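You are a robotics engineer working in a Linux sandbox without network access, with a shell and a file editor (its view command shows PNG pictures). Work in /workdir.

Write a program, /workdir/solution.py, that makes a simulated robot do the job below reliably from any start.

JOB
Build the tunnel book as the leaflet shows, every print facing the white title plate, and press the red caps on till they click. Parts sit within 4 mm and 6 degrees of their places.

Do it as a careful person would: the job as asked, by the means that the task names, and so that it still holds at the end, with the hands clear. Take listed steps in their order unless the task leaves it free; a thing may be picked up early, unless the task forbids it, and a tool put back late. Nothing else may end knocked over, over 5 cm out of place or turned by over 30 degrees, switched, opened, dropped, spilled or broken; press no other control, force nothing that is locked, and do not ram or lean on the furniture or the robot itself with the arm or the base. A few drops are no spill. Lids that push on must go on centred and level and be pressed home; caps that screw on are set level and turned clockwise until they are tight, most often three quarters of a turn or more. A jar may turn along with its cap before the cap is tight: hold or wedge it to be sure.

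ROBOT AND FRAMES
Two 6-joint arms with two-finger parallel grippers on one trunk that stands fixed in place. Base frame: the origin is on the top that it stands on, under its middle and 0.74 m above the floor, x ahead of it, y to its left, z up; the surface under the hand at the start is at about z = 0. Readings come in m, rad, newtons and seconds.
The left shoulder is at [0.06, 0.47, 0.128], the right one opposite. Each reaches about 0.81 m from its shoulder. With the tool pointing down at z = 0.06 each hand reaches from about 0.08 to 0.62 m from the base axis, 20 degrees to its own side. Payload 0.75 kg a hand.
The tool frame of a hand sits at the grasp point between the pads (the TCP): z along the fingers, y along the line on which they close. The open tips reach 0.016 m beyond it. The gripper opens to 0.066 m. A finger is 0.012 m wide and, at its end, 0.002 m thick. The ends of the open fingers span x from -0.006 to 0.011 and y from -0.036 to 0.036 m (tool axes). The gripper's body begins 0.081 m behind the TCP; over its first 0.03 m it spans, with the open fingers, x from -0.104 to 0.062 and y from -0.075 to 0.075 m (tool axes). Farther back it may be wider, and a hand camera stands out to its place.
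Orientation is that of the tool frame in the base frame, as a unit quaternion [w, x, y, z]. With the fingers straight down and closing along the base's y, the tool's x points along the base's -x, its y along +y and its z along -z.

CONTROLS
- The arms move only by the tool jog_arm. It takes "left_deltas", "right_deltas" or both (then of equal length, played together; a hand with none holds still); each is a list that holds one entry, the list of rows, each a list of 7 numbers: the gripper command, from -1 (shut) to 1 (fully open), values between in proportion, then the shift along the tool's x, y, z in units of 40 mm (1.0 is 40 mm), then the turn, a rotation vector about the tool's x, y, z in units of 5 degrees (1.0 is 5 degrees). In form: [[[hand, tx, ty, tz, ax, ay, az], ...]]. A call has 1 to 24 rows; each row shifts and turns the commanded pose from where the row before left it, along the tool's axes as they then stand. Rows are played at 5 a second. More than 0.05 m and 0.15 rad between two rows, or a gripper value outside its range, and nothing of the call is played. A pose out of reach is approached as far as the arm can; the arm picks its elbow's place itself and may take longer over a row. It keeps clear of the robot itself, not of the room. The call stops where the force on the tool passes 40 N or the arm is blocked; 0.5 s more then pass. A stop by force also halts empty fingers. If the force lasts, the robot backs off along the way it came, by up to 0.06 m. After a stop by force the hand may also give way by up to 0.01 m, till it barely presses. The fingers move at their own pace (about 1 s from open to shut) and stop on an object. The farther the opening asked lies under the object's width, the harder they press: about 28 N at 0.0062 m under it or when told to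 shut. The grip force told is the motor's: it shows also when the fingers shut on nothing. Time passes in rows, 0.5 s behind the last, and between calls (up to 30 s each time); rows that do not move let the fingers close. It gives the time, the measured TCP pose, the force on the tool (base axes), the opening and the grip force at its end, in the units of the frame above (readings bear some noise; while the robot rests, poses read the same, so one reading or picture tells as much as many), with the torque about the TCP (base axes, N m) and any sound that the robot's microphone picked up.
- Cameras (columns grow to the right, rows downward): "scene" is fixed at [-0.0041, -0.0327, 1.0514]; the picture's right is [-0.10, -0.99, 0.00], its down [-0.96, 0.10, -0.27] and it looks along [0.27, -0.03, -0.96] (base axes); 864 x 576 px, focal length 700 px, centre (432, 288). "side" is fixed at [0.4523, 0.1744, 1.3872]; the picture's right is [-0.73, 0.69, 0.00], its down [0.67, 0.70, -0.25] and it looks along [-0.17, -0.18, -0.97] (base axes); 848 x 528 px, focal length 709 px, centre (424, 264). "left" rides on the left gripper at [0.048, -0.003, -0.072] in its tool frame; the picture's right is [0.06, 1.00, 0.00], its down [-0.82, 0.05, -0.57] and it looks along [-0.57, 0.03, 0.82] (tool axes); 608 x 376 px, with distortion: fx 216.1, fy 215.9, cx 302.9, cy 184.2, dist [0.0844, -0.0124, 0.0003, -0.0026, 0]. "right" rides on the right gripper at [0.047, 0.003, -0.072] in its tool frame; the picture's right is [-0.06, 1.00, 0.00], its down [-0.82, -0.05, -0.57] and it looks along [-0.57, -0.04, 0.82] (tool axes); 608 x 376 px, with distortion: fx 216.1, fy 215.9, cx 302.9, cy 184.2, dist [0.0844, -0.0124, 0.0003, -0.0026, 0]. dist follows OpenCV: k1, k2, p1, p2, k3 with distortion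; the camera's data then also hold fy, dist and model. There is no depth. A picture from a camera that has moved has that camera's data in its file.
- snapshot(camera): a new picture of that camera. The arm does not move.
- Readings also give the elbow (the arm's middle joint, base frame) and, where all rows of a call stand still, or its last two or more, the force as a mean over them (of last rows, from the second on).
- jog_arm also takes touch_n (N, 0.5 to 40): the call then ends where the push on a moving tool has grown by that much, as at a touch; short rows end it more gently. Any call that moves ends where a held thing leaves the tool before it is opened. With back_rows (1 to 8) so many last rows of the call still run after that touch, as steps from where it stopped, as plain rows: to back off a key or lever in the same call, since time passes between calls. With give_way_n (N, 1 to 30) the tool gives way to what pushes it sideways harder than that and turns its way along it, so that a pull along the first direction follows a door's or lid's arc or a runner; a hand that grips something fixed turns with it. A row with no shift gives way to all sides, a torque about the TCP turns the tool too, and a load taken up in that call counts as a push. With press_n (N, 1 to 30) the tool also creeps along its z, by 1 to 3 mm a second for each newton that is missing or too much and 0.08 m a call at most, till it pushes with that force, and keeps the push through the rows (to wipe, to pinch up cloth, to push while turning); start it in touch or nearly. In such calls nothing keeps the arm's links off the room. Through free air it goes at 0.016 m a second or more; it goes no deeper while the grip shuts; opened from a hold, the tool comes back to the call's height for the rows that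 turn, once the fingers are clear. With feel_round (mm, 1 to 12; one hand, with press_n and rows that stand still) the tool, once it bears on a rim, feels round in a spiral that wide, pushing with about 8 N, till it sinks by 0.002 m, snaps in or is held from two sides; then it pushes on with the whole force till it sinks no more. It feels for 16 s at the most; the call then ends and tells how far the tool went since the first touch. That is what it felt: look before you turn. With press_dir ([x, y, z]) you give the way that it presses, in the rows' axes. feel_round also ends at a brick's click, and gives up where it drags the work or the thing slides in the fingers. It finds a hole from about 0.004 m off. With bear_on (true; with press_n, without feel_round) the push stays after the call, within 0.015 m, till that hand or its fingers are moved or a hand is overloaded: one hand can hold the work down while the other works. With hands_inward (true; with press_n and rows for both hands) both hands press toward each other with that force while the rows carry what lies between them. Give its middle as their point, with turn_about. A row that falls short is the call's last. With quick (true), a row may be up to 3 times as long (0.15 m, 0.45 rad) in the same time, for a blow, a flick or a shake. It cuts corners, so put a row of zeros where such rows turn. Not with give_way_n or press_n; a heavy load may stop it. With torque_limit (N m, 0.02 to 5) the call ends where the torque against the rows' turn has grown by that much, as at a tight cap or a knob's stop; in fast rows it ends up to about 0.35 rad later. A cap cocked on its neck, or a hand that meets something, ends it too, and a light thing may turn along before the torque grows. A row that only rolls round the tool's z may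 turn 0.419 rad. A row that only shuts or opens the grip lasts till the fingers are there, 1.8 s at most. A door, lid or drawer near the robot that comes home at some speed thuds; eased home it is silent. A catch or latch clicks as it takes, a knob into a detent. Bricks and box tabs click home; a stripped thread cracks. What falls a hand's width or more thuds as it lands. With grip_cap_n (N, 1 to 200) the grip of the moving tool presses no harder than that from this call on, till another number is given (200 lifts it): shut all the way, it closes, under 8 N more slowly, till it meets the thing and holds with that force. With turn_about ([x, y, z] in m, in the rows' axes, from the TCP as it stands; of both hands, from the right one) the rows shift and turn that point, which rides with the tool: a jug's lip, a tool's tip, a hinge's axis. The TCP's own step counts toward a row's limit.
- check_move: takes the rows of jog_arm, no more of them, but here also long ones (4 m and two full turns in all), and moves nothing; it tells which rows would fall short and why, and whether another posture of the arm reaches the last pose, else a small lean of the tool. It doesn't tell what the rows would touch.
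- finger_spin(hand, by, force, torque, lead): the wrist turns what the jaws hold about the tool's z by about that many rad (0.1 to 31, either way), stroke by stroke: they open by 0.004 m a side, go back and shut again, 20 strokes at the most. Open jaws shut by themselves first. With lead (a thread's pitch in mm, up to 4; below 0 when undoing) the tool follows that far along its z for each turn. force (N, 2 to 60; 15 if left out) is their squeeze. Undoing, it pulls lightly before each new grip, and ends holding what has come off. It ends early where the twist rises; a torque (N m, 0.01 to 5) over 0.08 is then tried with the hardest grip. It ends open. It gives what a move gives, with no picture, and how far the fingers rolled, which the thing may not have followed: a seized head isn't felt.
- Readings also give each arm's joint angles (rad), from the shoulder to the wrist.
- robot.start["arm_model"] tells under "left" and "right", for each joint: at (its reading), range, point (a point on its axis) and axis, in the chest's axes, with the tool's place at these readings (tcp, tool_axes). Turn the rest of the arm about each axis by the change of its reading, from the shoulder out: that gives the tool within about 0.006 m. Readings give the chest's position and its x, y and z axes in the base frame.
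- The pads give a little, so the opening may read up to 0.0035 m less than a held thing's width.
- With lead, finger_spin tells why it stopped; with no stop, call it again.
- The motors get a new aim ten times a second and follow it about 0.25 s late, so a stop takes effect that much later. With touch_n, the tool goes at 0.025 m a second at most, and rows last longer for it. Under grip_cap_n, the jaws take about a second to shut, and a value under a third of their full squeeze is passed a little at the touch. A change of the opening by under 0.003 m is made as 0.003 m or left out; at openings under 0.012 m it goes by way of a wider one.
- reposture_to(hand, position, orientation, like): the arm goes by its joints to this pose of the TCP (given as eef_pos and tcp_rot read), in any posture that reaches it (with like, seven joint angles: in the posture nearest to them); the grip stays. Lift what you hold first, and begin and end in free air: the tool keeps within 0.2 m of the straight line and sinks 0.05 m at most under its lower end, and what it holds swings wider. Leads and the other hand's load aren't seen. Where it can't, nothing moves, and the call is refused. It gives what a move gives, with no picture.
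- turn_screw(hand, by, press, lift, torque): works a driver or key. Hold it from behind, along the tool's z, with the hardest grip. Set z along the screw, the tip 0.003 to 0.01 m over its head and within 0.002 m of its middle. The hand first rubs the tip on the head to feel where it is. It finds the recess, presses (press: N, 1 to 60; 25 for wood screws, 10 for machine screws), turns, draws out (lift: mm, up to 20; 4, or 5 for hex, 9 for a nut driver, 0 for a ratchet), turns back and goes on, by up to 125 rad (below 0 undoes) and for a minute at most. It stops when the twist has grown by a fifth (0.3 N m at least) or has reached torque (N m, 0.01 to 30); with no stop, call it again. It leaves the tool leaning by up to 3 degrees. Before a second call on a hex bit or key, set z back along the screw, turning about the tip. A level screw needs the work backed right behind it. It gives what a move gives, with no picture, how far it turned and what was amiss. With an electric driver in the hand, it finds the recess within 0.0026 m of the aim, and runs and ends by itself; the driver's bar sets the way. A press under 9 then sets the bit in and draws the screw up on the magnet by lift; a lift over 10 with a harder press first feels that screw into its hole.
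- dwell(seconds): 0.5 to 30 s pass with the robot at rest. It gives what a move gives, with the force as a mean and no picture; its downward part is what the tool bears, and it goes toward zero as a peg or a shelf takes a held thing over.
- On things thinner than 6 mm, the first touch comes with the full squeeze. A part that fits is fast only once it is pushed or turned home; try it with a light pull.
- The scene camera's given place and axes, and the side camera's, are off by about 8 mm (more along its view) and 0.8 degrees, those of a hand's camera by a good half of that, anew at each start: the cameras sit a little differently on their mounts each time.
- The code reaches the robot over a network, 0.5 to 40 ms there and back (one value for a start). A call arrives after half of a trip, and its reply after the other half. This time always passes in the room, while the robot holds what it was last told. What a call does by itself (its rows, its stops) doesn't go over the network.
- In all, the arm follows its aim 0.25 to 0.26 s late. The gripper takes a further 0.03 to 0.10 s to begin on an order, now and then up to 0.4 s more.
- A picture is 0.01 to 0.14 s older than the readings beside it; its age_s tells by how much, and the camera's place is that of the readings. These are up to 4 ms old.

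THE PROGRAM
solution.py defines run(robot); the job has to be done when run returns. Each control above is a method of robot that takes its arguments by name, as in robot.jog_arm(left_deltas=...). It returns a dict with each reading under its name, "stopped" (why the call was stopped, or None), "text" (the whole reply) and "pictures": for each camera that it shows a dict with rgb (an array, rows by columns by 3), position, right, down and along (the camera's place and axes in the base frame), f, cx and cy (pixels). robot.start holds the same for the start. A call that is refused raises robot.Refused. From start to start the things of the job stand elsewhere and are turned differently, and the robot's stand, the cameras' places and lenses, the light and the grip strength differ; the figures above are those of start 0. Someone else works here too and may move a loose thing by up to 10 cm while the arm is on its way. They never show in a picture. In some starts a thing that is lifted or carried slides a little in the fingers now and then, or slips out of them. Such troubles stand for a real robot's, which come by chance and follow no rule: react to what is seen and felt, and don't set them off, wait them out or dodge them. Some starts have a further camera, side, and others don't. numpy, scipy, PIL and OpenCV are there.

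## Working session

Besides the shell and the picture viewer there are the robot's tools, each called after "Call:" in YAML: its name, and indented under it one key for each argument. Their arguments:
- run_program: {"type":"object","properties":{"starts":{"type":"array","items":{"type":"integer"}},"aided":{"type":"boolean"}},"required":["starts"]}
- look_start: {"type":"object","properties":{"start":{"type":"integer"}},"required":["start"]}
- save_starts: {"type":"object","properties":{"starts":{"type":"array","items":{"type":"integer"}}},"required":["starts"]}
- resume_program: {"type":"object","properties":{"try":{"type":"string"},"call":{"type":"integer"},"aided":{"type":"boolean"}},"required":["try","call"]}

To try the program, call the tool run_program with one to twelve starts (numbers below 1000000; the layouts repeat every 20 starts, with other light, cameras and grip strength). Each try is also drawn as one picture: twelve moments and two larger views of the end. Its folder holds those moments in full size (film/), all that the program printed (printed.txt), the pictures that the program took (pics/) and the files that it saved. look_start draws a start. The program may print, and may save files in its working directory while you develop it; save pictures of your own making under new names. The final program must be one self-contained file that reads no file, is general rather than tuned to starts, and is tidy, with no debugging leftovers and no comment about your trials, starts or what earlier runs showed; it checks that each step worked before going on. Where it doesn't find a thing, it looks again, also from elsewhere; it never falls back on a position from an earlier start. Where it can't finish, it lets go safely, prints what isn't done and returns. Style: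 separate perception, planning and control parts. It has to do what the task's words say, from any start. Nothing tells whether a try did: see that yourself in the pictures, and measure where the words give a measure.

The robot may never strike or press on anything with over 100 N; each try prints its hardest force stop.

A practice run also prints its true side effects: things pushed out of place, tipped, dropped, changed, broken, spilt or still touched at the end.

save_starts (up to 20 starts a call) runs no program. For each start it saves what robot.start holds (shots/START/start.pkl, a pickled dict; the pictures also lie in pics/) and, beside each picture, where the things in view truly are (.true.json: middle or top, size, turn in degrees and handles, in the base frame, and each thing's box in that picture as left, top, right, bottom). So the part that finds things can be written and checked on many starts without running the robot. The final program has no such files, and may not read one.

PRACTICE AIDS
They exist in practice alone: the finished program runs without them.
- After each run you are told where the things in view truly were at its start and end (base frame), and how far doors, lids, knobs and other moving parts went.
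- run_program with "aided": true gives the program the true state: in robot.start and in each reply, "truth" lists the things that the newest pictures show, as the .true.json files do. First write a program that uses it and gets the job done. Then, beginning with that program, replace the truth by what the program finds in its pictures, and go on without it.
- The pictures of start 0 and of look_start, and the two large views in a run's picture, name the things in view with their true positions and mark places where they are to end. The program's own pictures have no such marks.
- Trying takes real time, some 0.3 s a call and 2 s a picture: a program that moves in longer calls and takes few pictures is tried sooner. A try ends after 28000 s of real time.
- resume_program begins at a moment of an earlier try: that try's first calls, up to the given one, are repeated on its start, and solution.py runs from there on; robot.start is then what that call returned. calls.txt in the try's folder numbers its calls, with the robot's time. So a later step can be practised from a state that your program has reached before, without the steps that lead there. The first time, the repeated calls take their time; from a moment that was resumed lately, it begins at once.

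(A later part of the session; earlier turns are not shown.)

```bash
cd /workdir && ls && ls runs | tail -15 && tail -40 solution.py
```

```text
dev
pics
runs
shots
solution.py
src
src_037
src_039
src_040
src_044
src_048
start0
v
042_start62
042_start70
043_start70
044_start70
045_start54
046_start62
047_start62
048_start100
048_start102
048_start103
048_start104
048_start107
048_start109
048_start110
048_start115
def restore():
    with open(RESUME, 'rb') as f: _REC[0].base, obj = _U(f).load()
    fixup(obj); return obj
_inner = run
def run(robot):
    r = Recorder(robot); _REC[0] = r
    try: _inner(r)
    except BaseException:
        dbg(traceback.format_exc()); print("EXC")
    finally:
        r.save(); open('dbg.txt', 'w').write('\n'.join(_LOG) + '\n'); pickle.dump(_VIEWS, open('views.pkl', 'wb'))
RESUME = '/workdir/runs/048_start103/ck_19.pkl'
STOP = None

# ---- test only: let the load go at chosen shares of its way to the seat
_go = Workshop.go
def go(self, arm, goal):
    if DROPS and arm.load and arm.load.kind == DROP_KIND and abs(goal.p[0]) < 0.13 and abs(goal.p[1]) < 0.13 and goal.p[2] > 0.08:
        path = self.way(arm, goal)
        if path:
            share = DROPS.pop(0); far = [np.linalg.norm((arm.calibration.tool(q).p - goal.p)[:2]) for q in path]
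            k = len(path) - 1 if share >= 1 else next(k for k, d in enumerate(far) if d <= (1 - share) * far[0])
            arm.follow(path[:k + 1])
            if share > 1: arm.slide(goal.shifted(-0.013 * Z))
            dbg('DROP', share, arm.tool.p * 1e3)
            arm.set_opening(arm.opening + 0.006); arm.set_opening(0); arm.play([arm.aim] * 3)
            dbg('FELL', [(t['centre'], t.get('tilt'), t.get('yaw')) for t in _REC[0].log[-1]['out'].get('truth', []) if DROP_KIND in t['name']])
            raise Trouble('test drop')
    _go(self, arm, goal)
Workshop.go = go

# ---- test only: one drop at a random share in each of these steps
_attempt = Builder.attempt
def attempt(self, step, label=''):
    DROPS[:] = [float(np.random.default_rng(int(abs(self.left.q.sum()) * 1e6)).uniform(*DROP_RANGE))] * (self.finished in DROP_STEPS and bool(label))
    globals()['DROP_KIND'] = label.split(' ')[-1 if 'card' in label else 0]
    return _attempt(self, step, label)
Builder.attempt = attempt
DROPS = []
DROP_STEPS, DROP_RANGE = (19,20,21,22), (0.4,1.1)
```

Call:
resume_program:
  try: "048_start103"
  call: 556
  aided: true

```text
start 103: the program ran to its end; ended at 1903 s after 536 calls; force stops 0; side effects: none; picture: runs/049_start103/film.png
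truly, at the start (base frame, m): black scene card middle [0.325, 0.25, 0.071], turned -90.0 degrees; green scene card middle [0.445, 0.25, 0.071], turned -90.0 degrees; teal scene card middle [0.245, 0.25, 0.071], turned -90.0 degrees; blue scene card middle [0.365, 0.25, 0.071], turned -90.0 degrees; purple scene card middle [0.285, 0.25, 0.071], turned -90.0 degrees; orange scene card middle [0.405, 0.25, 0.071], turned -90.0 degrees; pillar middle [0.255, -0.13, 0.08], turned 90.0 degrees; pillar middle [0.315, -0.13, 0.08], turned 90.0 degrees; pillar middle [0.375, -0.13, 0.08], turned 90.0 degrees; pillar middle [0.435, -0.13, 0.08], turned 90.0 degrees; top rail middle [0.335, -0.252, 0.023], turned -90.0 degrees; top rail middle [0.357, -0.356, 0.023], turned -65.0 degrees; red end cap middle [0.163, -0.188, 0.009], turned -107.0 degrees; red end cap middle [0.232, -0.211, 0.027], turned -58.0 degrees; red end cap middle [0.501, -0.167, 0.027], turned 139.0 degrees; red end cap middle [0.474, 0.098, 0.027], turned -140.0 degrees
truly, at the end (base frame, m): black scene card middle [0.28, 0.021, 0.077], turned -90.0 degrees; green scene card middle [0.304, 0.02, 0.077], turned -90.0 degrees; teal scene card middle [0.323, 0.02, 0.077], turned -90.0 degrees; blue scene card middle [0.344, 0.02, 0.077], turned -90.0 degrees; purple scene card middle [0.37, 0.02, 0.077], turned -90.0 degrees; orange scene card middle [0.39, 0.02, 0.077], turned -90.0 degrees; pillar middle [0.263, -0.047, 0.086], turned 134.0 degrees; pillar middle [0.407, 0.089, 0.086], turned 17.0 degrees; pillar middle [0.262, 0.089, 0.086], turned 76.0 degrees; pillar middle [0.406, -0.047, 0.086], turned 149.0 degrees; top rail middle [0.334, 0.089, 0.135], turned 90.0 degrees; top rail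 middle [0.334, -0.047, 0.135], turned 90.0 degrees; red end cap middle [0.359, 0.068, 0.051], turned 90.0 degrees; red end cap middle [0.232, -0.211, 0.027], turned -58.0 degrees; red end cap middle [0.501, -0.167, 0.027], turned 139.0 degrees; red end cap middle [0.407, 0.089, 0.148], turned -163.0 degrees
Stopped: no cap can be brought to its seat. Not done: cap 2, cap 3, cap 4, clearing the hands
```

```bash
cd /workdir && cat dev/s2.sh; dev/s2.sh 1 | cut -c1-260 | head -120
```

```text
#!/bin/bash
# compact story of the last N runs
cd /workdir; for d in $(ls -d runs/* | tail -${1:-1}); do echo -n "== ${d#runs/}: "; grep -E "TROUBLE|Error|refused|DROP| push (left|right)|shift .* rail" $d/dbg.txt | grep -v "test drop" | sed -E 's/^\[([0-9]+) [0-9]+s\]/\1/; s/TROUBLE //; s/ +/ /g; s/(shift|push) (l|r)[a-z]* /\1 \2 /; s/\] .*/]/; s/stopped: stopped in.*hand\)://; s/\.[0-9]? / /g' | cut -c1-52 | tr '\n' ';' | cut -c1-900; echo; done
== 049_start103: 571 DROP 0.89 [ 27 35 240.6];608 a cap wasn't found;640 a cap wasn't found;673 a cap wasn't found;691 no cap can be brought to its seat;724 a cap wasn't found;757 a cap wasn't found;812 no cap can be brought to its seat;845 a cap wasn't found;
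```

```bash
cd /workdir && cat src/f_job.py
```

```text
# ======================================================================================
# The job
# ======================================================================================

class Workshop:
    """Both arms in the room: getting about, calibrating and finding things."""

    CALIBRATION_TOUR = [((0.0, 0.03, 0.2), 90, 35), ((0.06, 0.06, 0.18), 70, 40), ((-0.05, 0.0, 0.18), 100, 45),
                        ((-0.03, 0.1, 0.19), 120, 15), ((-0.03, 0.08, 0.17), 170, 5), ((-0.01, 0.09, 0.17), 200, 10),
                        ((0.0, 0.1, 0.17), 230, 10), ((0.03, 0.2, 0.2), 100, 35), ((-0.04, 0.15, 0.2), 60, 50)]
    SURVEYS = [[(-0.03, -0.30), (-0.03, -0.14)], [(0.12, -0.36), (0.12, -0.16), (-0.14, -0.10)],
               [(0.10, 0.22), (-0.12, 0.26)], [(0.16, -0.42), (-0.14, -0.34)]]
    COUNTS = {"pillar": 4, "rail": 2, "cap": 4}

    def __init__(self, robot):
        self.left, self.right = Arm(robot, "left"), Arm(robot, "right")
        self.world = World([self.left, self.right])

    def sided(self, arm, place, azimuth=90, lean=35):
        """A tool pose that is given for the left arm, mirrored for the right one."""
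        sign = 1 if arm is self.left else -1
        return Pose(np.multiply(place, (1, sign, 1)), leaning(-sign * azimuth, lean))

    def way(self, arm, goal):
        q = arm.calibration.solve(goal)
        room = Room(arm.calibration, arm.shape(), self.world.around(arm))
        return room.path(arm.q, q) if q is not None and room.clearance(q) > 0.001 else None

    def go(self, arm, goal):
        """Move to a pose by a free way; the other arm makes room if it has to."""
        path = self.way(arm, goal)
        if not path and self.park(self.world.other(arm)):
            path = self.way(arm, goal)
        dbg('  go', arm.side, goal.p * 1e3, path and len(path))
        arm.follow(path)

    def park(self, arm):
        """Take an arm out of the other's way; tells whether it had to move."""
        home = self.sided(arm, (-0.03, 0.33, 0.24), 90, 20)
        away = np.linalg.norm(arm.tool.p - home.p) > 0.02
        if away:
            arm.follow(self.way(arm, home))
        return away

    def openings(self):
        """The base's empty slots and holes."""
        return self.world.empty("card", SLOT_X), self.world.empty("pillar", HOLES)

    def screens(self, arm, *without):
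        """What may hide things from an arm's camera."""
        loads = [moved(each.tool @ each.held, box_between(*BLOCKS[each.load.kind]))
                 for each in self.world.arms if each.load and each.load not in without]
        return self.world.around(arm, *without) + loads

    def locate(self, arm, view=None):
        """Take a picture and improve the arm's calibration by the fixtures in it; gives the view, or None."""
        view, calibration = view or arm.look(), arm.calibration
        view.pose = calibration.camera(arm.q)
        doubt, boxes = calibration.camera_doubt(arm.q), self.screens(arm)
        slots, holes = self.openings()
        blur = np.sqrt(np.trace(doubt[:3, :3])) / 0.25 * view.focal[0]
        reaches = [reach for reach in (10, 7, 5, 3, 2) if reach < 3 + 4 * blur]
        fit_camera(view, lambda eye: fixture_outline(eye, (), holes), boxes, np.linalg.inv(doubt), reaches)
        fit = fit_camera(view, lambda eye: fixture_outline(eye, slots, holes), boxes, trust(0.005, 0.03), (2, 1.5, 1.5))
        dbg('  locate', arm.side, fit.agreeing, fit.tried, calibration.camera(arm.q).step_to(fit.pose) * 1e3)
        keep(view)
        if fit.agreeing < max(50, 0.55 * fit.tried):
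            return None
        calibration.add(arm.q, fit)
        return view

    def look_down(self, arm):
        """A view that is located by the fixtures in it, or else by the arm's calibration."""
        view = arm.look()
        if not self.locate(arm, view):
            view.pose = arm.calibration.camera(arm.q)
        return view

    def spread_arms(self):
        for arm in self.world.arms:
            arm.synchronise()
            arm.slide(Pose(self.sided(arm, (0.27, 0.33, 0.25)).p, arm.tool.R))

    def calibrate(self, arm):
        """Find the kit from above, then tour round it to learn the arm's errors."""
        for place in ((0.32, 0.06, 0.25), (0.29, 0.11, 0.28), (0.34, 0.12, 0.24)):
            arm.calibration.restart(Pose())
            arm.follow(joint_line(arm.q, arm.calibration.solve(self.sided(arm, place, 100, 35))))
            view = arm.look()
            kit = search_kit(view)
            for each in (arm, self.world.other(arm)):
                if not each.calibration.sightings:
                    each.calibration.restart(kit)
            if self.locate(arm, view):
                break
        else:
            raise Trouble("the kit wasn't found")
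        for stop in self.CALIBRATION_TOUR:
            tool = self.sided(arm, *stop)
            if ease(arm, tool, OPEN, self.world.around(arm), 0) > 0.3 and abs(arm.calibration.solve(tool)[5] - arm.q[5]) < 2.8:
                self.go(arm, tool)
                self.locate(arm)
        if len(arm.calibration.sightings) < 5:
            raise Trouble(f"the {arm.side} arm couldn't be calibrated")
        self.park(arm)

    def name_cards(self):
        """Tell the cards in the rack by the colours of their prints."""
        readings = []
        for place, azimuth, lean in (((-0.12, 0.23, 0.19), 180, 0), ((-0.14, 0.25, 0.21), 170, 5), ((-0.13, 0.2, 0.18), 190, 0)):
            self.go(self.left, Pose(place, leaning(azimuth, lean)))
            readings.append(read_prints(self.look_down(self.left), self.screens(self.left)))
            dbg('prints', readings[-1][0], readings[-1][1])
            if readings[-1][1] < 0.25:
                break
        slots, _ = min(readings, key=lambda reading: reading[1])
        for name, slot in zip(PRINTS, slots):
            self.world.of_kind("card", False)[slot].name = name

    def missing(self, kind):
        return self.COUNTS[kind] - sum(part.kind == kind for part in self.world.parts)

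    def survey(self, stops):
        """Look down from those stops that their arms can reach; gives the views, each with what may hide things in it."""
        views = []
        for arm, x, y in stops:
            tool = Pose((x, y, 0.25), self.sided(arm, Z).R)
            if ease(arm, tool, OPEN, self.world.standing(arm), 0) > 0.5:
                self.park(self.world.other(arm))
                arm.set_opening(OPEN)
                self.go(arm, tool)
                views.append((self.look_down(arm), self.screens(arm)))
        return views

    def find_loose_parts(self):
        """Look over board and table until all pillars, rails and caps are known, and first where one was lost."""
        views, rounds = [], [[(self.world.nearest_arm(stop), *stop) for stop in stops] for stops in self.SURVEYS]
        for x, y, _ in self.world.losses:
            rounds.insert(0, [(arm, x + ahead, y + back) for arm, back in ((self.left, 0.05), (self.right, -0.05))
                              for ahead in (0.09, 0, -0.09)])
        for stops in rounds:
            if not any(map(self.missing, self.COUNTS)):
                break
            views += self.survey(stops)
            checkpoint(f'v{ncall()}', (self, views))
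            for kind in filter(self.missing, self.COUNTS):
                traces = self.traces(kind, views)
                for _ in range(self.missing(kind) + 1):
                    rough = self.missing(kind) and traces.find()
                    if rough:
                        self.inspect(traces, rough)
        if any(map(self.missing, self.COUNTS)):
            raise Trouble(f"a {next(filter(self.missing, self.COUNTS))} wasn't found")
        self.world.losses = []

    def traces(self, kind, views=()):
        return Traces(kind, [part.pose for part in self.world.parts if part.kind == kind], views)

    def inspect(self, traces, rough):
        """Look closely at a place where a loose part seems to be, and take note of it if it's there."""
        part, eyes = Part(traces.kind, rough), []
        yaw = np.degrees(np.arctan2(rough.R[1, 0], rough.R[0, 0]))
        azimuths = yaw + np.array([90, -90, 60, -60, 120, -120]) if part.kind == "rail" else range(0, 360, 30)
        self.world.parts.insert(0, part)
        for arm in sorted(self.world.arms * 2, key=lambda arm: np.linalg.norm(arm.tool.p - rough.p)):
            tools = viewpoints(arm, part, azimuths, self.world.standing(arm, part))
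            tool = next((tool for tool in tools if all(np.linalg.norm(tool.p - eye) > 0.04 for eye in eyes)), None)
            if not tool or len(eyes) == 2:
                continue
            eyes.append(tool.p)
            arm.set_opening(OPEN)
            self.go(arm, tool)
            view, boxes = self.look_down(arm), self.screens(arm, part)
            traces.add(view, boxes)
            for guess in (part.pose, traces.refine(part.pose)[1])[len(traces.maps) > 1:]:
                fit = see_rail(traces, guess) if part.kind == "rail" else see_round_part(view, part.kind, guess, boxes)
                dbg('inspect', part.kind, guess.p * 1e3, '->', fit.pose.p * 1e3, fit.pose.R[:, 2], fit.agreeing, fit.tried)
                keep(view, part=fit.pose, kind=part.kind)
                if convincing(fit, 0.75 - 0.07 * len(eyes)) and not traces.knows(fit.pose):
                    part.pose = fit.pose
                    part.built = self.world.is_seated(part)
                    traces.account_for(fit.pose)
                    return
        self.world.parts.remove(part)
        traces.strike_out(rough)


class Handler(Workshop):
    """Takes parts, sees how they sit in the hand, and moves the loose ones to where they can be fitted from."""

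    RISE = 0.04

    def __init__(self, robot):
        super().__init__(robot)
        self.errand = None

    def grip(self, arm, part, grasp):
        """Look for a part at its place, and shut the fingers on it; at the low rail, their tips go down to the ground."""
        arm.set_opening(OPENINGS[part.kind])
        self.go(arm, (part.pose @ grasp).shifted(RISES[part.kind] * upward(part.pose @ grasp)))
        if part.kind != "card":
            view = arm.look()
            fit = see_again(view, part.kind, part.pose, self.screens(arm, part))
            dbg('  before', part.name, fit.agreeing, fit.tried, part.pose.step_to(fit.pose) * 1e3)
            keep(view, part=fit.pose, kind=part.kind)
            if convincing(fit):
                part.pose = fit.pose
            elif not convincing(fit, 0.45):
                self.world.lose(part)
                raise Trouble(f"a {part.kind} isn't where it was")
        tool, tip = part.pose @ grasp, [Z * TIP]
        above = tool.shifted(0.6 * self.RISE * upward(tool))
        arm.slide(above)
        arm.settle(above, tip, 0.0015)
        arm.slide(tool, 0.008, False)
        arm.settle(tool, tip, 0.001, 3)
        if arm.tool.p[2] > tool.p[2] + 0.003:
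            arm.slide(tool.shifted(self.RISE * Z), free=False)
            raise Trouble(f"the fingers met something at a {part.kind}")
        if part.kind == "rail":
            arm.slide(tool.shifted(-0.0035 * part.pose.R[:, 2]), 0.002, False)
        arm.set_opening(0)
        dbg('  gripped', arm.opening * 1e3)
        if not arm.holds(part.kind):
            arm.set_opening(OPENINGS[part.kind])
            arm.slide(tool.shifted(RISES[part.kind] * Z), free=False)
            if part.kind in SOLIDS:
                self.world.lose(part)
            raise Trouble(f"a {part.kind} wasn't gripped")
        arm.load, arm.work, arm.held = part, part, squared(arm.tool.inverse() @ part.pose)

    def take(self, arm, part, grasp):
        """Grip a part and lift it clear."""
        self.grip(arm, part, grasp)
        arm.slide(arm.tool.shifted(0.024 * Z), 0.008, False)
        arm.slide((part.pose @ grasp).shifted(self.RISE * Z))
        arm.check_load()

    def leave(self, arm, pose, opening=None):
        """Let go of the load, which then rests at a pose, and rise from it."""
        part, tool = arm.load, arm.tool
        arm.check_load()
        arm.load, part.pose = None, pose
        arm.set_opening(opening or OPENINGS[part.kind])
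        arm.slide(tool.shifted(RISES[part.kind] * Z), 0.012, False)

    def weigh(self, arm, views=None, ground=None):
        """See how the load sits in the hand; gives its pose."""
        arm.check_load()
        views = views or [arm.look()]
        fit = see_in_hand(views, arm.tool, arm.load.kind, arm.held, self.world.standing(arm), ground)
        dbg('  in hand', fit.agreeing, fit.tried, (arm.tool @ arm.held).step_to(fit.pose) * 1e3, 'at', fit.pose.p * 1e3)
        keep(views[-1], part=fit.pose, kind=arm.load.kind, tool=arm.tool)
        if convincing(fit, 0.7 if ground else 0.5):
            arm.held = arm.tool.inverse() @ fit.pose
        return arm.tool @ arm.held

    def fetch(self, transfer):
        """Get hold of a transfer's part; gives the arm and the pose to which the part is to go."""
        if not transfer.arm.load:
            self.park(self.world.other(transfer.arm))
            self.errand, transfer.part.pose = transfer, transfer.source
            try:
                self.take(transfer.arm, transfer.part, transfer.grasp)
            except Trouble:
                self.world.setbacks.append((transfer.arm, transfer.source @ transfer.grasp))
                raise
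        return transfer.arm, transfer.place

    def put_down(self, arm, *preferred):
        """Put the load down, at a preferred place if the hand can get there, and see how it has come to rest."""
        part = arm.load
        self.weigh(arm)
        place = part.kind in self.COUNTS and Mover(self.world, part).deposit(arm, preferred) or part.pose
        clear = 0.008 + max(0, level_under(place.p) - place.p[2])
        self.go(arm, place.shifted(self.RISE * Z) @ arm.held.inverse())
        self.weigh(arm)
        arm.slide(place.shifted(clear * Z) @ arm.held.inverse(), 0.012)
        arm.settle(place.shifted(clear * Z) @ arm.held.inverse(), [arm.held.p], 0.0015)
        arm.guide([place.shifted(height * Z) for height in np.arange(0, clear - 0.002, 0.004)[::-1]])
        self.leave(arm, place)
        view = arm.look()
        fit = see_again(view, part.kind, place, self.screens(arm, part))
        dbg('  put', part.name, fit.agreeing, fit.tried, place.step_to(fit.pose) * 1e3)
        keep(view, part=fit.pose, kind=part.kind)
        if convincing(fit, 0.8) and place.R[2, 2] > 0.999:
            part.pose = fit.pose
        elif part.kind in self.COUNTS:
            self.world.lose(part)
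            self.inspect(self.traces(part.kind), place)

    def shift(self, transfer):
        """Move a loose part to another place; tells whether there was one to move."""
        if transfer:
            dbg('shift', transfer.arm.side, transfer.part.kind, transfer.source.p * 1e3, transfer.place.p * 1e3, transfer.place.R[:, 2], transfer.ease)
            self.put_down(*self.fetch(transfer))
< truncated lines 299-380 >
...per().__init__(robot)
        self.finished = 0

    def steps(self):
        steps = [("spreading the arms", self.spread_arms),
                 ("calibrating the left arm", partial(self.calibrate, self.left)),
                 ("reading the cards", self.name_cards),
                 ("parking", partial(self.park, self.left)),
                 ("calibrating the right arm", partial(self.calibrate, self.right)),
                 ("finding rails and caps", self.find_loose_parts),
                 ("laying out rails and caps", self.lay_out)]
        steps += [(f"the {name} card", partial(self.insert_card, name, x)) for name, x in zip(PRINTS, SLOT_X)]
        for kind, count, fit in (("pillar", 4, self.insert_pillar), ("rail", 2, self.fit_rail), ("cap", 4, self.fit_cap)):
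            steps += [(f"{kind} {k}", partial(self.fit_up_to, kind, k, fit)) for k in range(1, count + 1)]
        return steps + [("clearing the hands", self.clear_hands)]

    def build(self):
        steps = self.steps()
        for label, step in steps[self.finished:STOP]:
            trouble = self.attempt(step, label)
            if trouble:
                print(f"Stopped: {trouble}. Not done: " + ", ".join(label for label, _ in steps[self.finished:]))
                self.attempt(self.clear_hands)
                return
            self.finished += 1
            checkpoint(self.finished, self)

    def attempt(self, step, label=''):
        """Try a step until it works; gives the last trouble if it doesn't."""
        self.world.setbacks = []
        for count in range(self.ATTEMPTS):
            try:
                dbg('STEP', self.finished, label, count)
                self.recover(afresh=count % 3 == 0)
                step()
                return None
            except Trouble as trouble:
                dbg('TROUBLE', trouble)
                checkpoint(f't{ncall()}', self)
                last = trouble
        return last

    def fit_up_to(self, kind, count, fit):
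        self.find_loose_parts()
        if len(self.world.of_kind(kind, True)) < count:
            fit()
        self.press_caps()

    def clear_hands(self):
        for arm in self.world.arms:
            if arm.load:
                self.put_down(arm)
        for arm in self.world.arms:
            self.park(arm)

    def confirm(self, arm, part, observer=None):
        """See that the part which an arm has let go sits in its seat; if it doesn't, take it again or seek it anew."""
        view, boxes = (observer or arm).look(), self.screens(observer or arm, part)
        if part.kind in SOLIDS:
            fit = see_again(view, part.kind, part.pose, boxes)
        else:
            fit = see_standing(view, part.pose, OUTLINES[part.kind], boxes)
        dbg('  confirm', part.name, fit.agreeing, fit.tried, part.pose.step_to(fit.pose) * 1e3, part.snapped)
        keep(view, part=fit.pose, kind=part.kind)
        part.built = part.snapped or convincing(fit, 0.5) and (np.abs(part.pose.inverse()(fit.pose.p)) < (0.008, 0.0045, 0.004)).all()
        if convincing(fit) and (part.kind == "cap" or not part.built):
            part.pose = fit.pose
        if not part.built:
            if part.kind == "cap":
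                self.world.lose(part)
            else:
                self.take(arm, part, arm.held.inverse())
            raise Trouble(f"a {part.kind} doesn't sit in its seat")

    def back_out(self, arm, trouble):
        arm.slide(arm.tool.shifted(0.025 * Z), 0.007, False)
        raise Trouble(trouble)

    # ---------------------------------------------------------------- cards and pillars

    def sight(self, arm, observer):
        """See the card in the hand and the base below it with both cameras; gives the base's pose as the arm has to take it."""
        views = [each.look() for each in (arm, observer)]
        base, seen = (see_base(view, *self.openings(), self.screens(each)) for view, each in zip(views, (arm, observer)))
        dbg('  base', Pose().step_to(base) * 1e3, Pose().step_to(seen) * 1e3)
        views[1].pose = base @ seen.inverse() @ views[1].pose
        arm.blank_fingers(views[1])
        self.weigh(arm, views)
        return base

    def insert_card(self, name, x):
        arm, observer = self.left, self.right
        card = next((part for part in self.world.parts if part.name == name), None)
        if not card:
            raise Trouble(f"the {name} card has slipped out of the hand")
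        if np.linalg.norm(observer.tool.p - self.CARD_WATCH.p) > 0.01:
            observer.set_opening(OPEN)
            self.go(observer, self.CARD_WATCH)
        if not arm.load:
            self.take(arm, card, self.CARD_GRASP)
        self.leave(arm, self.lower_card(arm, observer, x))
        self.confirm(arm, card, observer)

    def lower_card(self, arm, observer, x):
        """A low corner taps its way into the slot and is drawn to its end; then the card is levelled and lowered."""
        slot, foot = Pose(X * x), np.array([Y, -Y]) * CARD_HALF[1]

        def at(short, depth, tilt, aside=0):
            corner = np.array([aside, 1000 * SLOT_HALF[1] - short, 1000 * BASE_Z - depth]) / 1000
            return slot @ Pose(corner, turn(-X * np.radians(tilt))) @ Pose(foot[1])

        def corners_in_slot():
            return 1000 * ((slot.inverse() @ arm.tool @ arm.held)(foot) - BASE_Z * Z)

        def corner_is_in():
            held = arm.held
            self.sight(arm, observer)
            note('checked')
            depth, arm.held = -corners_in_slot()[0, 2], held
            return depth > 3.5

        def note(label):
            dbg('  ' + label, (corners_in_slot() - np.array([Y, -Y]) * 55.6).ravel())

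        self.go(arm, at(5, -20, 9.5, 3.5) @ arm.held.inverse())
        slot = self.sight(arm, observer) @ slot
        for reach in (3.5, 6):
            arm.slide(at(5, -12, 9.5, reach) @ arm.held.inverse(), 0.006)
            arm.settle(at(5, -12, 9.5, reach) @ arm.held.inverse(), arm.held(foot), (0.001, 0.0015, 0.003))
            if arm.tap(arm.held(foot[0]), slot(BASE_Z * Z)[2], -X * reach / 500):
                break
        else:
            raise Trouble("a card didn't find its slot")
        note('peck')
        (aside, along, low), (_, _, high) = corners_in_slot()
        short, tilt = 1000 * SLOT_HALF[1] - along, np.degrees((high - low) / (2000 * CARD_HALF[1]))
        arm.guide([at(short, depth, tilt, aside) for depth in (6, 7, 8)])
        note('deeper')
        if corners_in_slot()[0, 2] > -5.6 or not corner_is_in():
            self.back_out(arm, "a card didn't find its slot")
        arm.guide([at(*stage, aside) for stage in np.linspace((short, 8, tilt), (-2, 10, tilt), 7)[1:]])
        note('dragged')
        arm.guide([at(*stage, aside) for stage in np.linspace((-2, 10, tilt), (-4, 12, 1), 7)[1:]] + [at(-1, 12.5, 0, aside)])
        note('level')
        self.sight(arm, observer)
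        note('seen')
        if corners_in_slot()[:, 2].max() > -3.5:
            self.back_out(arm, "a card didn't enter its slot")
        arm.guide([at(0.6, depth, 0) for depth in (13.5, 14.5, 15.5)])
        arm.work_in(at(0.6, 15.5, 0) @ arm.held.inverse(), (0.001, 0.0015, 0.002))
        note('down')
        return slot.shifted(SEAT_Z * Z)

    def insert_pillar(self):
        """The tilted foot is dragged until its rim drops into the hole; then the pillar is set upright and lowered."""
        arm, place = self.fetch(self.next_transfer("pillar"))
        pillar, hole = arm.load, np.r_[place.p[:2], BASE_Z]
        way = drag_direction(arm, place, np.radians(12), self.world.around(arm))
        inward = 0.0007 * unit((arm.shoulder - hole) * (1, 1, 0))

        def at(beyond, depth, tilt):
            rim = hole + inward * (tilt > 0) + way * (PILLAR_RADIUS + beyond / 1000) - Z * depth / 1000
            return Pose(rim, turn(np.cross(Z, way) * np.radians(tilt))) @ Pose(-PILLAR_RADIUS * way, place.R)

        def depth():
            return BASE_Z - (arm.tool @ arm.held).p[2]

        self.sound(arm, Pose(hole + 0.008 * np.sign(hole[1]) * Y, place.R))
        arm.slide(at(-2, -11, 12) @ arm.held.inverse(), 0.012)
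        hole = see_hole(arm.look(), hole, self.screens(arm))
        arm.slide(at(-3, -2.5, 12) @ arm.held.inverse(), 0.004)
        arm.settle(at(-3, -2.5, 12) @ arm.held.inverse(), [arm.held.p], (0.001, 0.001, 0.002))
        arm.guide([at(-3, down, 12) for down in (0, 2, 3.5)])
        arm.swing(arm.held.p, 0.008 * way)
        dbg('  dragged', way, ((arm.tool @ arm.held).p - hole) * 1e3)
        arm.guide([at(*stage) for stage in ((4, 5.5, 10), (3.5, 7, 7), (2.5, 8.5, 4), (1.5, 10, 2), (0.5, 11, 0))])
        dbg('  upright', ((arm.tool @ arm.held).p - hole) * 1e3)
        if depth() > 0.0035:
            arm.guide([at(0, down, 0) for down in np.linspace(min(15, 1000 * depth()), 17.5, 4)[1:]])
            dbg('  lowered', ((arm.tool @ arm.held).p - hole) * 1e3)
        if depth() < 0.011:
            arm.guide([at(0, down, 0) for down in np.linspace(1000 * depth(), -10, 5)[1:]])
            raise Trouble("a pillar didn't enter its hole")
        self.leave(arm, at(0, 1000 * (BASE_Z - SEAT_Z), 0), 0.026)
        self.confirm(arm, pillar)

    def sound(self, arm, stand):
        """Stand the load on the base for a moment, to see exactly where its foot is in the hand."""
        self.go(arm, stand.shifted(0.025 * Z) @ arm.held.inverse())
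        self.weigh(arm)
        arm.slide(stand.shifted(0.012 * Z) @ arm.held.inverse(), 0.006)
        arm.settle(stand.shifted(0.012 * Z) @ arm.held.inverse(), [arm.held.p], (0.0015, 0.0015, 0.003))
        if arm.touch_down(arm.held.p, stand.p[2]):
            self.weigh(arm, ground=stand.p[2])
        arm.slide(arm.tool.shifted(0.012 * Z), 0.006, False)

    # ---------------------------------------------------------------- rails and caps

    def sight_pin(self, transfer, near, offset):
        """Hover so that the pin near a place shows beside a transfer's part, at an offset in its axes; gives the pin's tip."""
        arm, bare = transfer.arm, transfer.part.kind == "rail"
        pillar = min(self.world.of_kind("pillar", True), key=lambda pillar: np.linalg.norm((pillar.pose.p - near)[:2]))
        for choice in hovers(arm, pillar.pose(Z * PIN_TOP), transfer.place.R, offset):
            grasp = arm.held.inverse() if arm.load else transfer.grasp
            path = next(filter(None, (self.way(arm, hover @ grasp) for hover in choice)), None)
            if not path:
                continue
            arm.follow(path)
            view = arm.look()
            if arm.load:
                view.blank_out([self.weigh(arm, [view])(SOLIDS[arm.load.kind])], 2)
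            boxes = self.screens(arm, pillar, arm.load, *self.world.of_kind("rail", True))
            fit = see_pin(view, pillar.pose, pillar_outline if bare else pin_outline, boxes)
            dbg('  pin', fit.agreeing, fit.tried, (fit.pose(Z * PIN_TOP) - pillar.pose(Z * PIN_TOP)) * 1e3, fit.pose(Z * PIN_TOP) * 1e3)
            keep(view, part=fit.pose, kind='pillar')
            if convincing(fit, 0.6 if bare else 0.38):
                pillar.pose = fit.pose
                break
        else:
            if arm.load and not self.world.setbacks:
                raise Trouble("a pin wasn't seen")
        return pillar.pose(Z * PIN_TOP)

    def fit_rail(self):
        """The hand looks at both pins of its side, fetches the rail and lowers it level over them."""
        transfer, holes = self.next_transfer("rail"), np.array([-X, X]) * RAIL_HOLE_X
        arm, rail, place = transfer.arm, transfer.part, transfer.place
        self.park(self.world.other(arm))
        if not arm.load:
            arm.set_opening(OPEN)
        offset = (0.02, 0.032 * np.sign(place.R[1, 1] * place.p[1]), -0.03)
        pins = np.array([self.sight_pin(transfer, hole, offset) for hole in place(holes)])
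        self.fetch(transfer)
        along = unit((pins[1] - pins[0]) * (1, 1, 0))
        seat = Pose((*pins.mean(0)[:2], RAIL_Z), np.c_[along, np.cross(Z, along), Z])
        self.go(arm, seat.shifted(0.035 * Z) @ arm.held.inverse())
        self.weigh(arm)
        arm.slide(seat.shifted(0.022 * Z) @ arm.held.inverse(), 0.008)
        arm.settle(seat.shifted(0.022 * Z) @ arm.held.inverse(), arm.held(holes), (0.0008, 0.0008, 0.002))
        for heights, highest in (((0.0195, 0.017, 0.015, 0.013, 0.011), 0.015), ((0.007, 0.004, 0.002), 0.012)):
            arm.guide([seat.shifted(height * Z) for height in heights])
            ends = self.weigh(arm)(holes)
            dbg('  ends', (ends - seat(holes)).ravel() * 1e3)
            if ends[:, 2].max() > RAIL_Z + highest:
                self.back_out(arm, "a rail didn't go over its pins")
        self.leave(arm, seat)
        self.confirm(arm, rail)

    def fit_cap(self):
        """The cap is set over the tip of its pin."""
        arm, place = self.fetch(self.next_transfer("cap"))
        self.sound(arm, place.shifted(-0.024 * np.sign(place.p[0]) * X))
        cap, pin = arm.load, self.sight_pin(self.errand, place.p, (0.025, 0, -0.022))
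        seat = Pose((*pin[:2], CAP_Z), place.R)
        arm.slide(seat.shifted(0.022 * Z) @ arm.held.inverse(), 0.012)
        arm.slide(seat.shifted(0.012 * Z) @ arm.held.inverse(), 0.01)
        arm.settle(seat.shifted(0.012 * Z) @ arm.held.inverse(), [arm.held.p], (0.0006, 0.0006, 0.002), 8)
        for heights in ((0.0095, 0.0075, 0.006, 0.0045, 0.003), (0.0022, 0.0015)):
            arm.guide([seat.shifted(height * Z) for height in heights])
            dbg('  cap at', ((arm.tool @ arm.held).p - seat.p) * 1e3, cap.snapped)
            if (arm.tool @ arm.held).p[2] < CAP_Z + 0.0052 or cap.snapped:
                break
        else:
            self.back_out(arm, "a cap didn't go over its pin")
        cap.built = True
        self.leave(arm, seat)
        self.confirm(arm, cap)

    def press_caps(self):
        """Each cap is pressed home with the fingertips; one that snapped while it was held may have been lifted again."""
        for cap in self.world.of_kind("cap", True):
            if cap.snapped and cap.pressed:
                continue
            arm = self.world.nearest_arm(cap.pose.p)
            bearers = [cap] + self.world.of_kind("pillar", True)
            _, tool = fingertip(arm, np.r_[cap.pose(Z * CAP_WALL)[:2], CAP_Z + CAP_HEIGHT + 0.002], self.world.standing(arm, *bearers))
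            self.go(arm, tool.shifted(0.025 * Z))
            arm.set_opening(NEARLY_SHUT)
            arm.slide(tool.shifted(0.005 * Z), 0.008)
            arm.settle(tool.shifted(0.005 * Z), [Z * TIP], (0.0008, 0.0008, 0.002))
            arm.press(cap, tool)
            arm.slide(tool.shifted(0.025 * Z), 0.008, False)
            arm.set_opening(OPENINGS["cap"])
            self.confirm(arm, cap)
            if not cap.snapped:
                raise Trouble("a cap didn't click")


def run(robot):
    builder = restore() if RESUME else Builder(robot)
    builder.build()
```

```bash
cd /workdir && sed -n 297,382p src/f_job.py
```

```text
            dbg('shift', transfer.arm.side, transfer.part.kind, transfer.source.p * 1e3, transfer.place.p * 1e3, transfer.place.R[:, 2], transfer.ease)
            self.put_down(*self.fetch(transfer))
            if np.linalg.norm(transfer.part.pose.p - transfer.source.p) < 0.01:
                self.world.setbacks.append((transfer.arm, transfer.source @ transfer.grasp))
        return bool(transfer)

    def push_clear(self, mover):
        """Push a part that can't be gripped where it lies a little way off; tells whether it could be reached."""
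        push, part = mover.push(), mover.part
        if push:
            arm, tool, way = push
            dbg('push', arm.side, part.kind, tool(Z * TIP) * 1e3, way * 1e3)
            self.world.setbacks.append((arm, tool))
            arm.set_opening(NEARLY_SHUT)
            self.go(arm, tool.shifted(0.025 * Z))
            arm.slide(tool.shifted(0.012 * Z), 0.008)
            arm.settle(tool.shifted(0.012 * Z), [Z * TIP], 0.0015)
            self.world.lose(part)
            for shift in (0, way, way - 0.004 * unit(way), way - 0.004 * unit(way) + 0.025 * Z):
                arm.slide(tool.shifted(shift), 0.004, False)
            self.inspect(self.traces(part.kind), part.pose.shifted(way - 0.01 * unit(way)))
        return bool(push)

    def allot(self, kind, extra=()):
        """Share the loose parts out among the free seats: for each seat its part's mover, and the transfer if there is one."""
        self.find_loose_parts()
        movers, seats = [Mover(self.world, part) for part in self.world.of_kind(kind, False)], self.world.seats(kind)
        if kind == "pillar":
            movers, seats = movers[:1], seats[:1]
        table = [[mover.direct(mover.part.pose, seat, extra) for mover in movers] for seat in seats]
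        eases = np.array([[min(transfer.ease, Mover.GOOD) if transfer else -1 for transfer in row] for row in table])
        dbg('allot', kind, eases.ravel() * 100)
        return [(seats[i], movers[j], table[i][j]) for i, j in zip(*linear_sum_assignment(-eases))]

    def improve(self, mover, seat, transfer):
        """Bring a loose part to a better place for its seat; tells whether anything could be done."""
        return self.shift(mover.relay(seat)) or not transfer and self.push_clear(mover)

    def lay_out(self):
        """Put those parts on the table in front that couldn't be fitted from where they lie once the book stands."""
        for kind in ("rail", "cap"):
            for _ in range(self.COUNTS[kind] + 4):
                if not any(self.improve(mover, seat, transfer) for seat, mover, transfer in self.allot(kind, [FINISHED_BOOK])
                           if not transfer or transfer.ease < 0.5):
                    break

    def next_transfer(self, kind):
        """The transfer of the next pillar, rail or cap to its seat; the part is first moved if it has to be."""
        for _ in range(6):
            if any(arm.load for arm in self.world.arms):
                return self.errand
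            seat, mover, transfer = self.allot(kind)[0]
            if transfer:
                return transfer
            if not self.improve(mover, seat, transfer):
                self.world.lose(mover.part)
                break
        raise Trouble(f"no {kind} can be brought to its seat")

    def recover(self, afresh):
        """Put the hands in order after a trouble. A part on its way to its seat is kept, unless it's to be taken afresh."""
        for arm in self.world.arms:
            part = arm.load
            if part and not arm.holds(part.kind):
                dbg('LOST', part.name, arm.opening)
                arm.load, part.pose = None, arm.tool @ arm.held
                self.world.lose(part)
            elif part and (part.built or part.snapped):
                part.built = True
                self.leave(arm, arm.tool @ arm.held)
            elif part and part.kind != "card" and (afresh or part.kind == "cap" or level_under(self.errand.place.p) < BASE_Z):
                self.world.setbacks.append((arm, self.errand.place @ self.errand.grasp))
                self.put_down(arm)


class Builder(Handler):
    """Builds the book, step by step."""

    CARD_GRASP = Pose((0, 0, 0.101), leaning(-90, 37))
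    CARD_WATCH = Pose((-0.14, -0.12, 0.09), leaning(220, -15))
    ATTEMPTS = 10

    def __init__(self, robot):
        super().__init__(robot)
        self.finished = 0
```

```bash
cd /workdir && grep -vE "  go |locate" runs/049_start103/dbg.txt | cut -c1-190 | head -90
```

```text
[556 0s] STEP 19 cap 1 0
[556 0s] allot cap [-100.    85.    85.    40.7 -100.    85.    85.    40.7   85.    85.  -100.    85.    85.    85.  -100.    85. ]
[563 892s]   before cap 48 48 [-0.7 -1.  -0.7 -4.5  1.7  0.5]
[564 892s]     settled 0 [-0.3  0.1  0.3]
[566 895s]     settled 1 [ 0.4 -0.6  0.4]
[567 896s]   gripped 16.50
[571 908s] DROP 0.89 [ 27.8  35.9 240.6]
[574 911s] FELL [([0.359, 0.068, 0.051], 87, 90.0), ([0.232, -0.211, 0.027], 0, -58.0), ([0.501, -0.167, 0.027], 0, 139.0), ([0.474, 0.098, 0.027], 0, -140.0)]
[574 911s] TROUBLE test drop
[574 911s] CHECKPOINT t574 574
[574 911s] STEP 19 cap 1 1
[574 911s] LOST cap 0.00
[588 938s] CHECKPOINT v588 588
[592 945s] CHECKPOINT v592 592
[598 955s] CHECKPOINT v598 598
[603 967s] CHECKPOINT v603 603
[608 978s] CHECKPOINT v608 608
[608 978s] TROUBLE a cap wasn't found
[608 978s] CHECKPOINT t608 608
[608 978s] STEP 19 cap 1 2
[620 1002s] CHECKPOINT v620 620
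[624 1008s] CHECKPOINT v624 624
[630 1018s] CHECKPOINT v630 630
[635 1029s] CHECKPOINT v635 635
[640 1040s] CHECKPOINT v640 640
[640 1040s] TROUBLE a cap wasn't found
[640 1040s] CHECKPOINT t640 640
[640 1040s] STEP 19 cap 1 3
[652 1063s] CHECKPOINT v652 652
[656 1070s] CHECKPOINT v656 656
[662 1079s] CHECKPOINT v662 662
[667 1090s] CHECKPOINT v667 667
[673 1104s] CHECKPOINT v673 673
[673 1104s] TROUBLE a cap wasn't found
[673 1104s] CHECKPOINT t673 673
[673 1104s] STEP 19 cap 1 4
[685 1127s] CHECKPOINT v685 685
[689 1133s] CHECKPOINT v689 689
[691 1138s] inspect cap [17.6 48.3 44.4] -> [32.6 47.6 50.6] [-1.  0. -0.] 47 48
[691 1138s] allot cap [-100.  -100.    85.    43.4 -100.  -100.    85.    43.4 -100.    85.  -100.    85.  -100.    85.  -100.    85. ]
[691 1138s] TROUBLE no cap can be brought to its seat
[691 1138s] CHECKPOINT t691 691
[691 1138s] STEP 19 cap 1 5
[703 1166s] CHECKPOINT v703 703
[707 1173s] CHECKPOINT v707 707
[713 1183s] CHECKPOINT v713 713
[718 1194s] CHECKPOINT v718 718
[724 1208s] CHECKPOINT v724 724
[724 1208s] TROUBLE a cap wasn't found
[724 1208s] CHECKPOINT t724 724
[724 1208s] STEP 19 cap 1 6
[736 1229s] CHECKPOINT v736 736
[740 1236s] CHECKPOINT v740 740
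[746 1246s] CHECKPOINT v746 746
[751 1256s] CHECKPOINT v751 751
[757 1270s] CHECKPOINT v757 757
[757 1270s] TROUBLE a cap wasn't found
[757 1270s] CHECKPOINT t757 757
[757 1270s] STEP 19 cap 1 7
[769 1292s] CHECKPOINT v769 769
[773 1300s] CHECKPOINT v773 773
[775 1304s] inspect cap [24.6 50.8 41. ] -> [32.8 47.2 50.5] [-1.  0. -0.] 47 48
[775 1304s] allot cap [-100.  -100.    85.    43.1 -100.  -100.    85.    43.1 -100.    85.  -100.    85.  -100.    85.  -100.    85. ]
[779 1315s]   before cap 48 48 [-0.  -0.3 -0.9  5.7 -2.2 -0.2]
[780 1316s]     settled 0 [1.1 0.3 1.3]
[781 1318s]     settled 0 [-1.   0.6 -0.5]
[782 1319s]   gripped 16.80
[786 1324s]   in hand 26 30 [ -0.2  -0.2  -0.1 -45.6  -5.4  10.8] at [ 46.7  67.5 163.4]
[787 1326s]     settled 0 [-0.1  0.1 -0.3]
[789 1327s]     down [ 48.2  67.6 143.9]
[790 1328s]     down [ 48.2  67.6 143.6]
[791 1329s]     down [ 48.5  67.5 140.8]
[792 1330s]     down [ 48.5  67.5 140.6]
[793 1330s]     down [ 48.6  67.3 140.2]
[794 1330s]   in hand 27 30 [  0.1   0.2  -1.2 -15.   20.6   1.3] at [ 48.7  67.5 139. ]
[797 1334s]   in hand 27 31 [-0.1  0.2  0.  24.7 26.9 -9.7] at [ 92.3  85.4 169.2]
[797 1334s]   pin 43 56 [ 0.6 -0.7  0.1] [ 72.9  68.1 147.1]
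[799 1336s]     settled 0 [-0.4 -0.  -0.2]
[800 1338s]   cap at [1.1 0.5 2.8] False
[803 1340s]   confirm cap 48 48 [0.4 0.  0.3 0.8 0.5 0.4] False
[806 1344s]     settled 0 [ 0.   0.5 -0.7]
[807 1346s]   push 5.00 [-1.3 -1.3 -0.6] [-4.6  5.6  9.7] False
[808 1347s]   push 7.50 [-1.4 -1.4 -1.7] [  8.7 -10.9  25.1] True
[812 1351s]   confirm cap 45 48 [-0.2 -0.1  0.8 -2.2  2.3  0.8] True
[812 1351s] CHECKPOINT 20 812
[812 1351s] STEP 20 cap 2 0
[812 1351s] allot cap [-100.  -100.    43.1 -100.    85.    85.  -100.    85.    85. ]
[812 1351s] TROUBLE no cap can be brought to its seat
[812 1351s] CHECKPOINT t812 812
[812 1351s] STEP 20 cap 2 1
```

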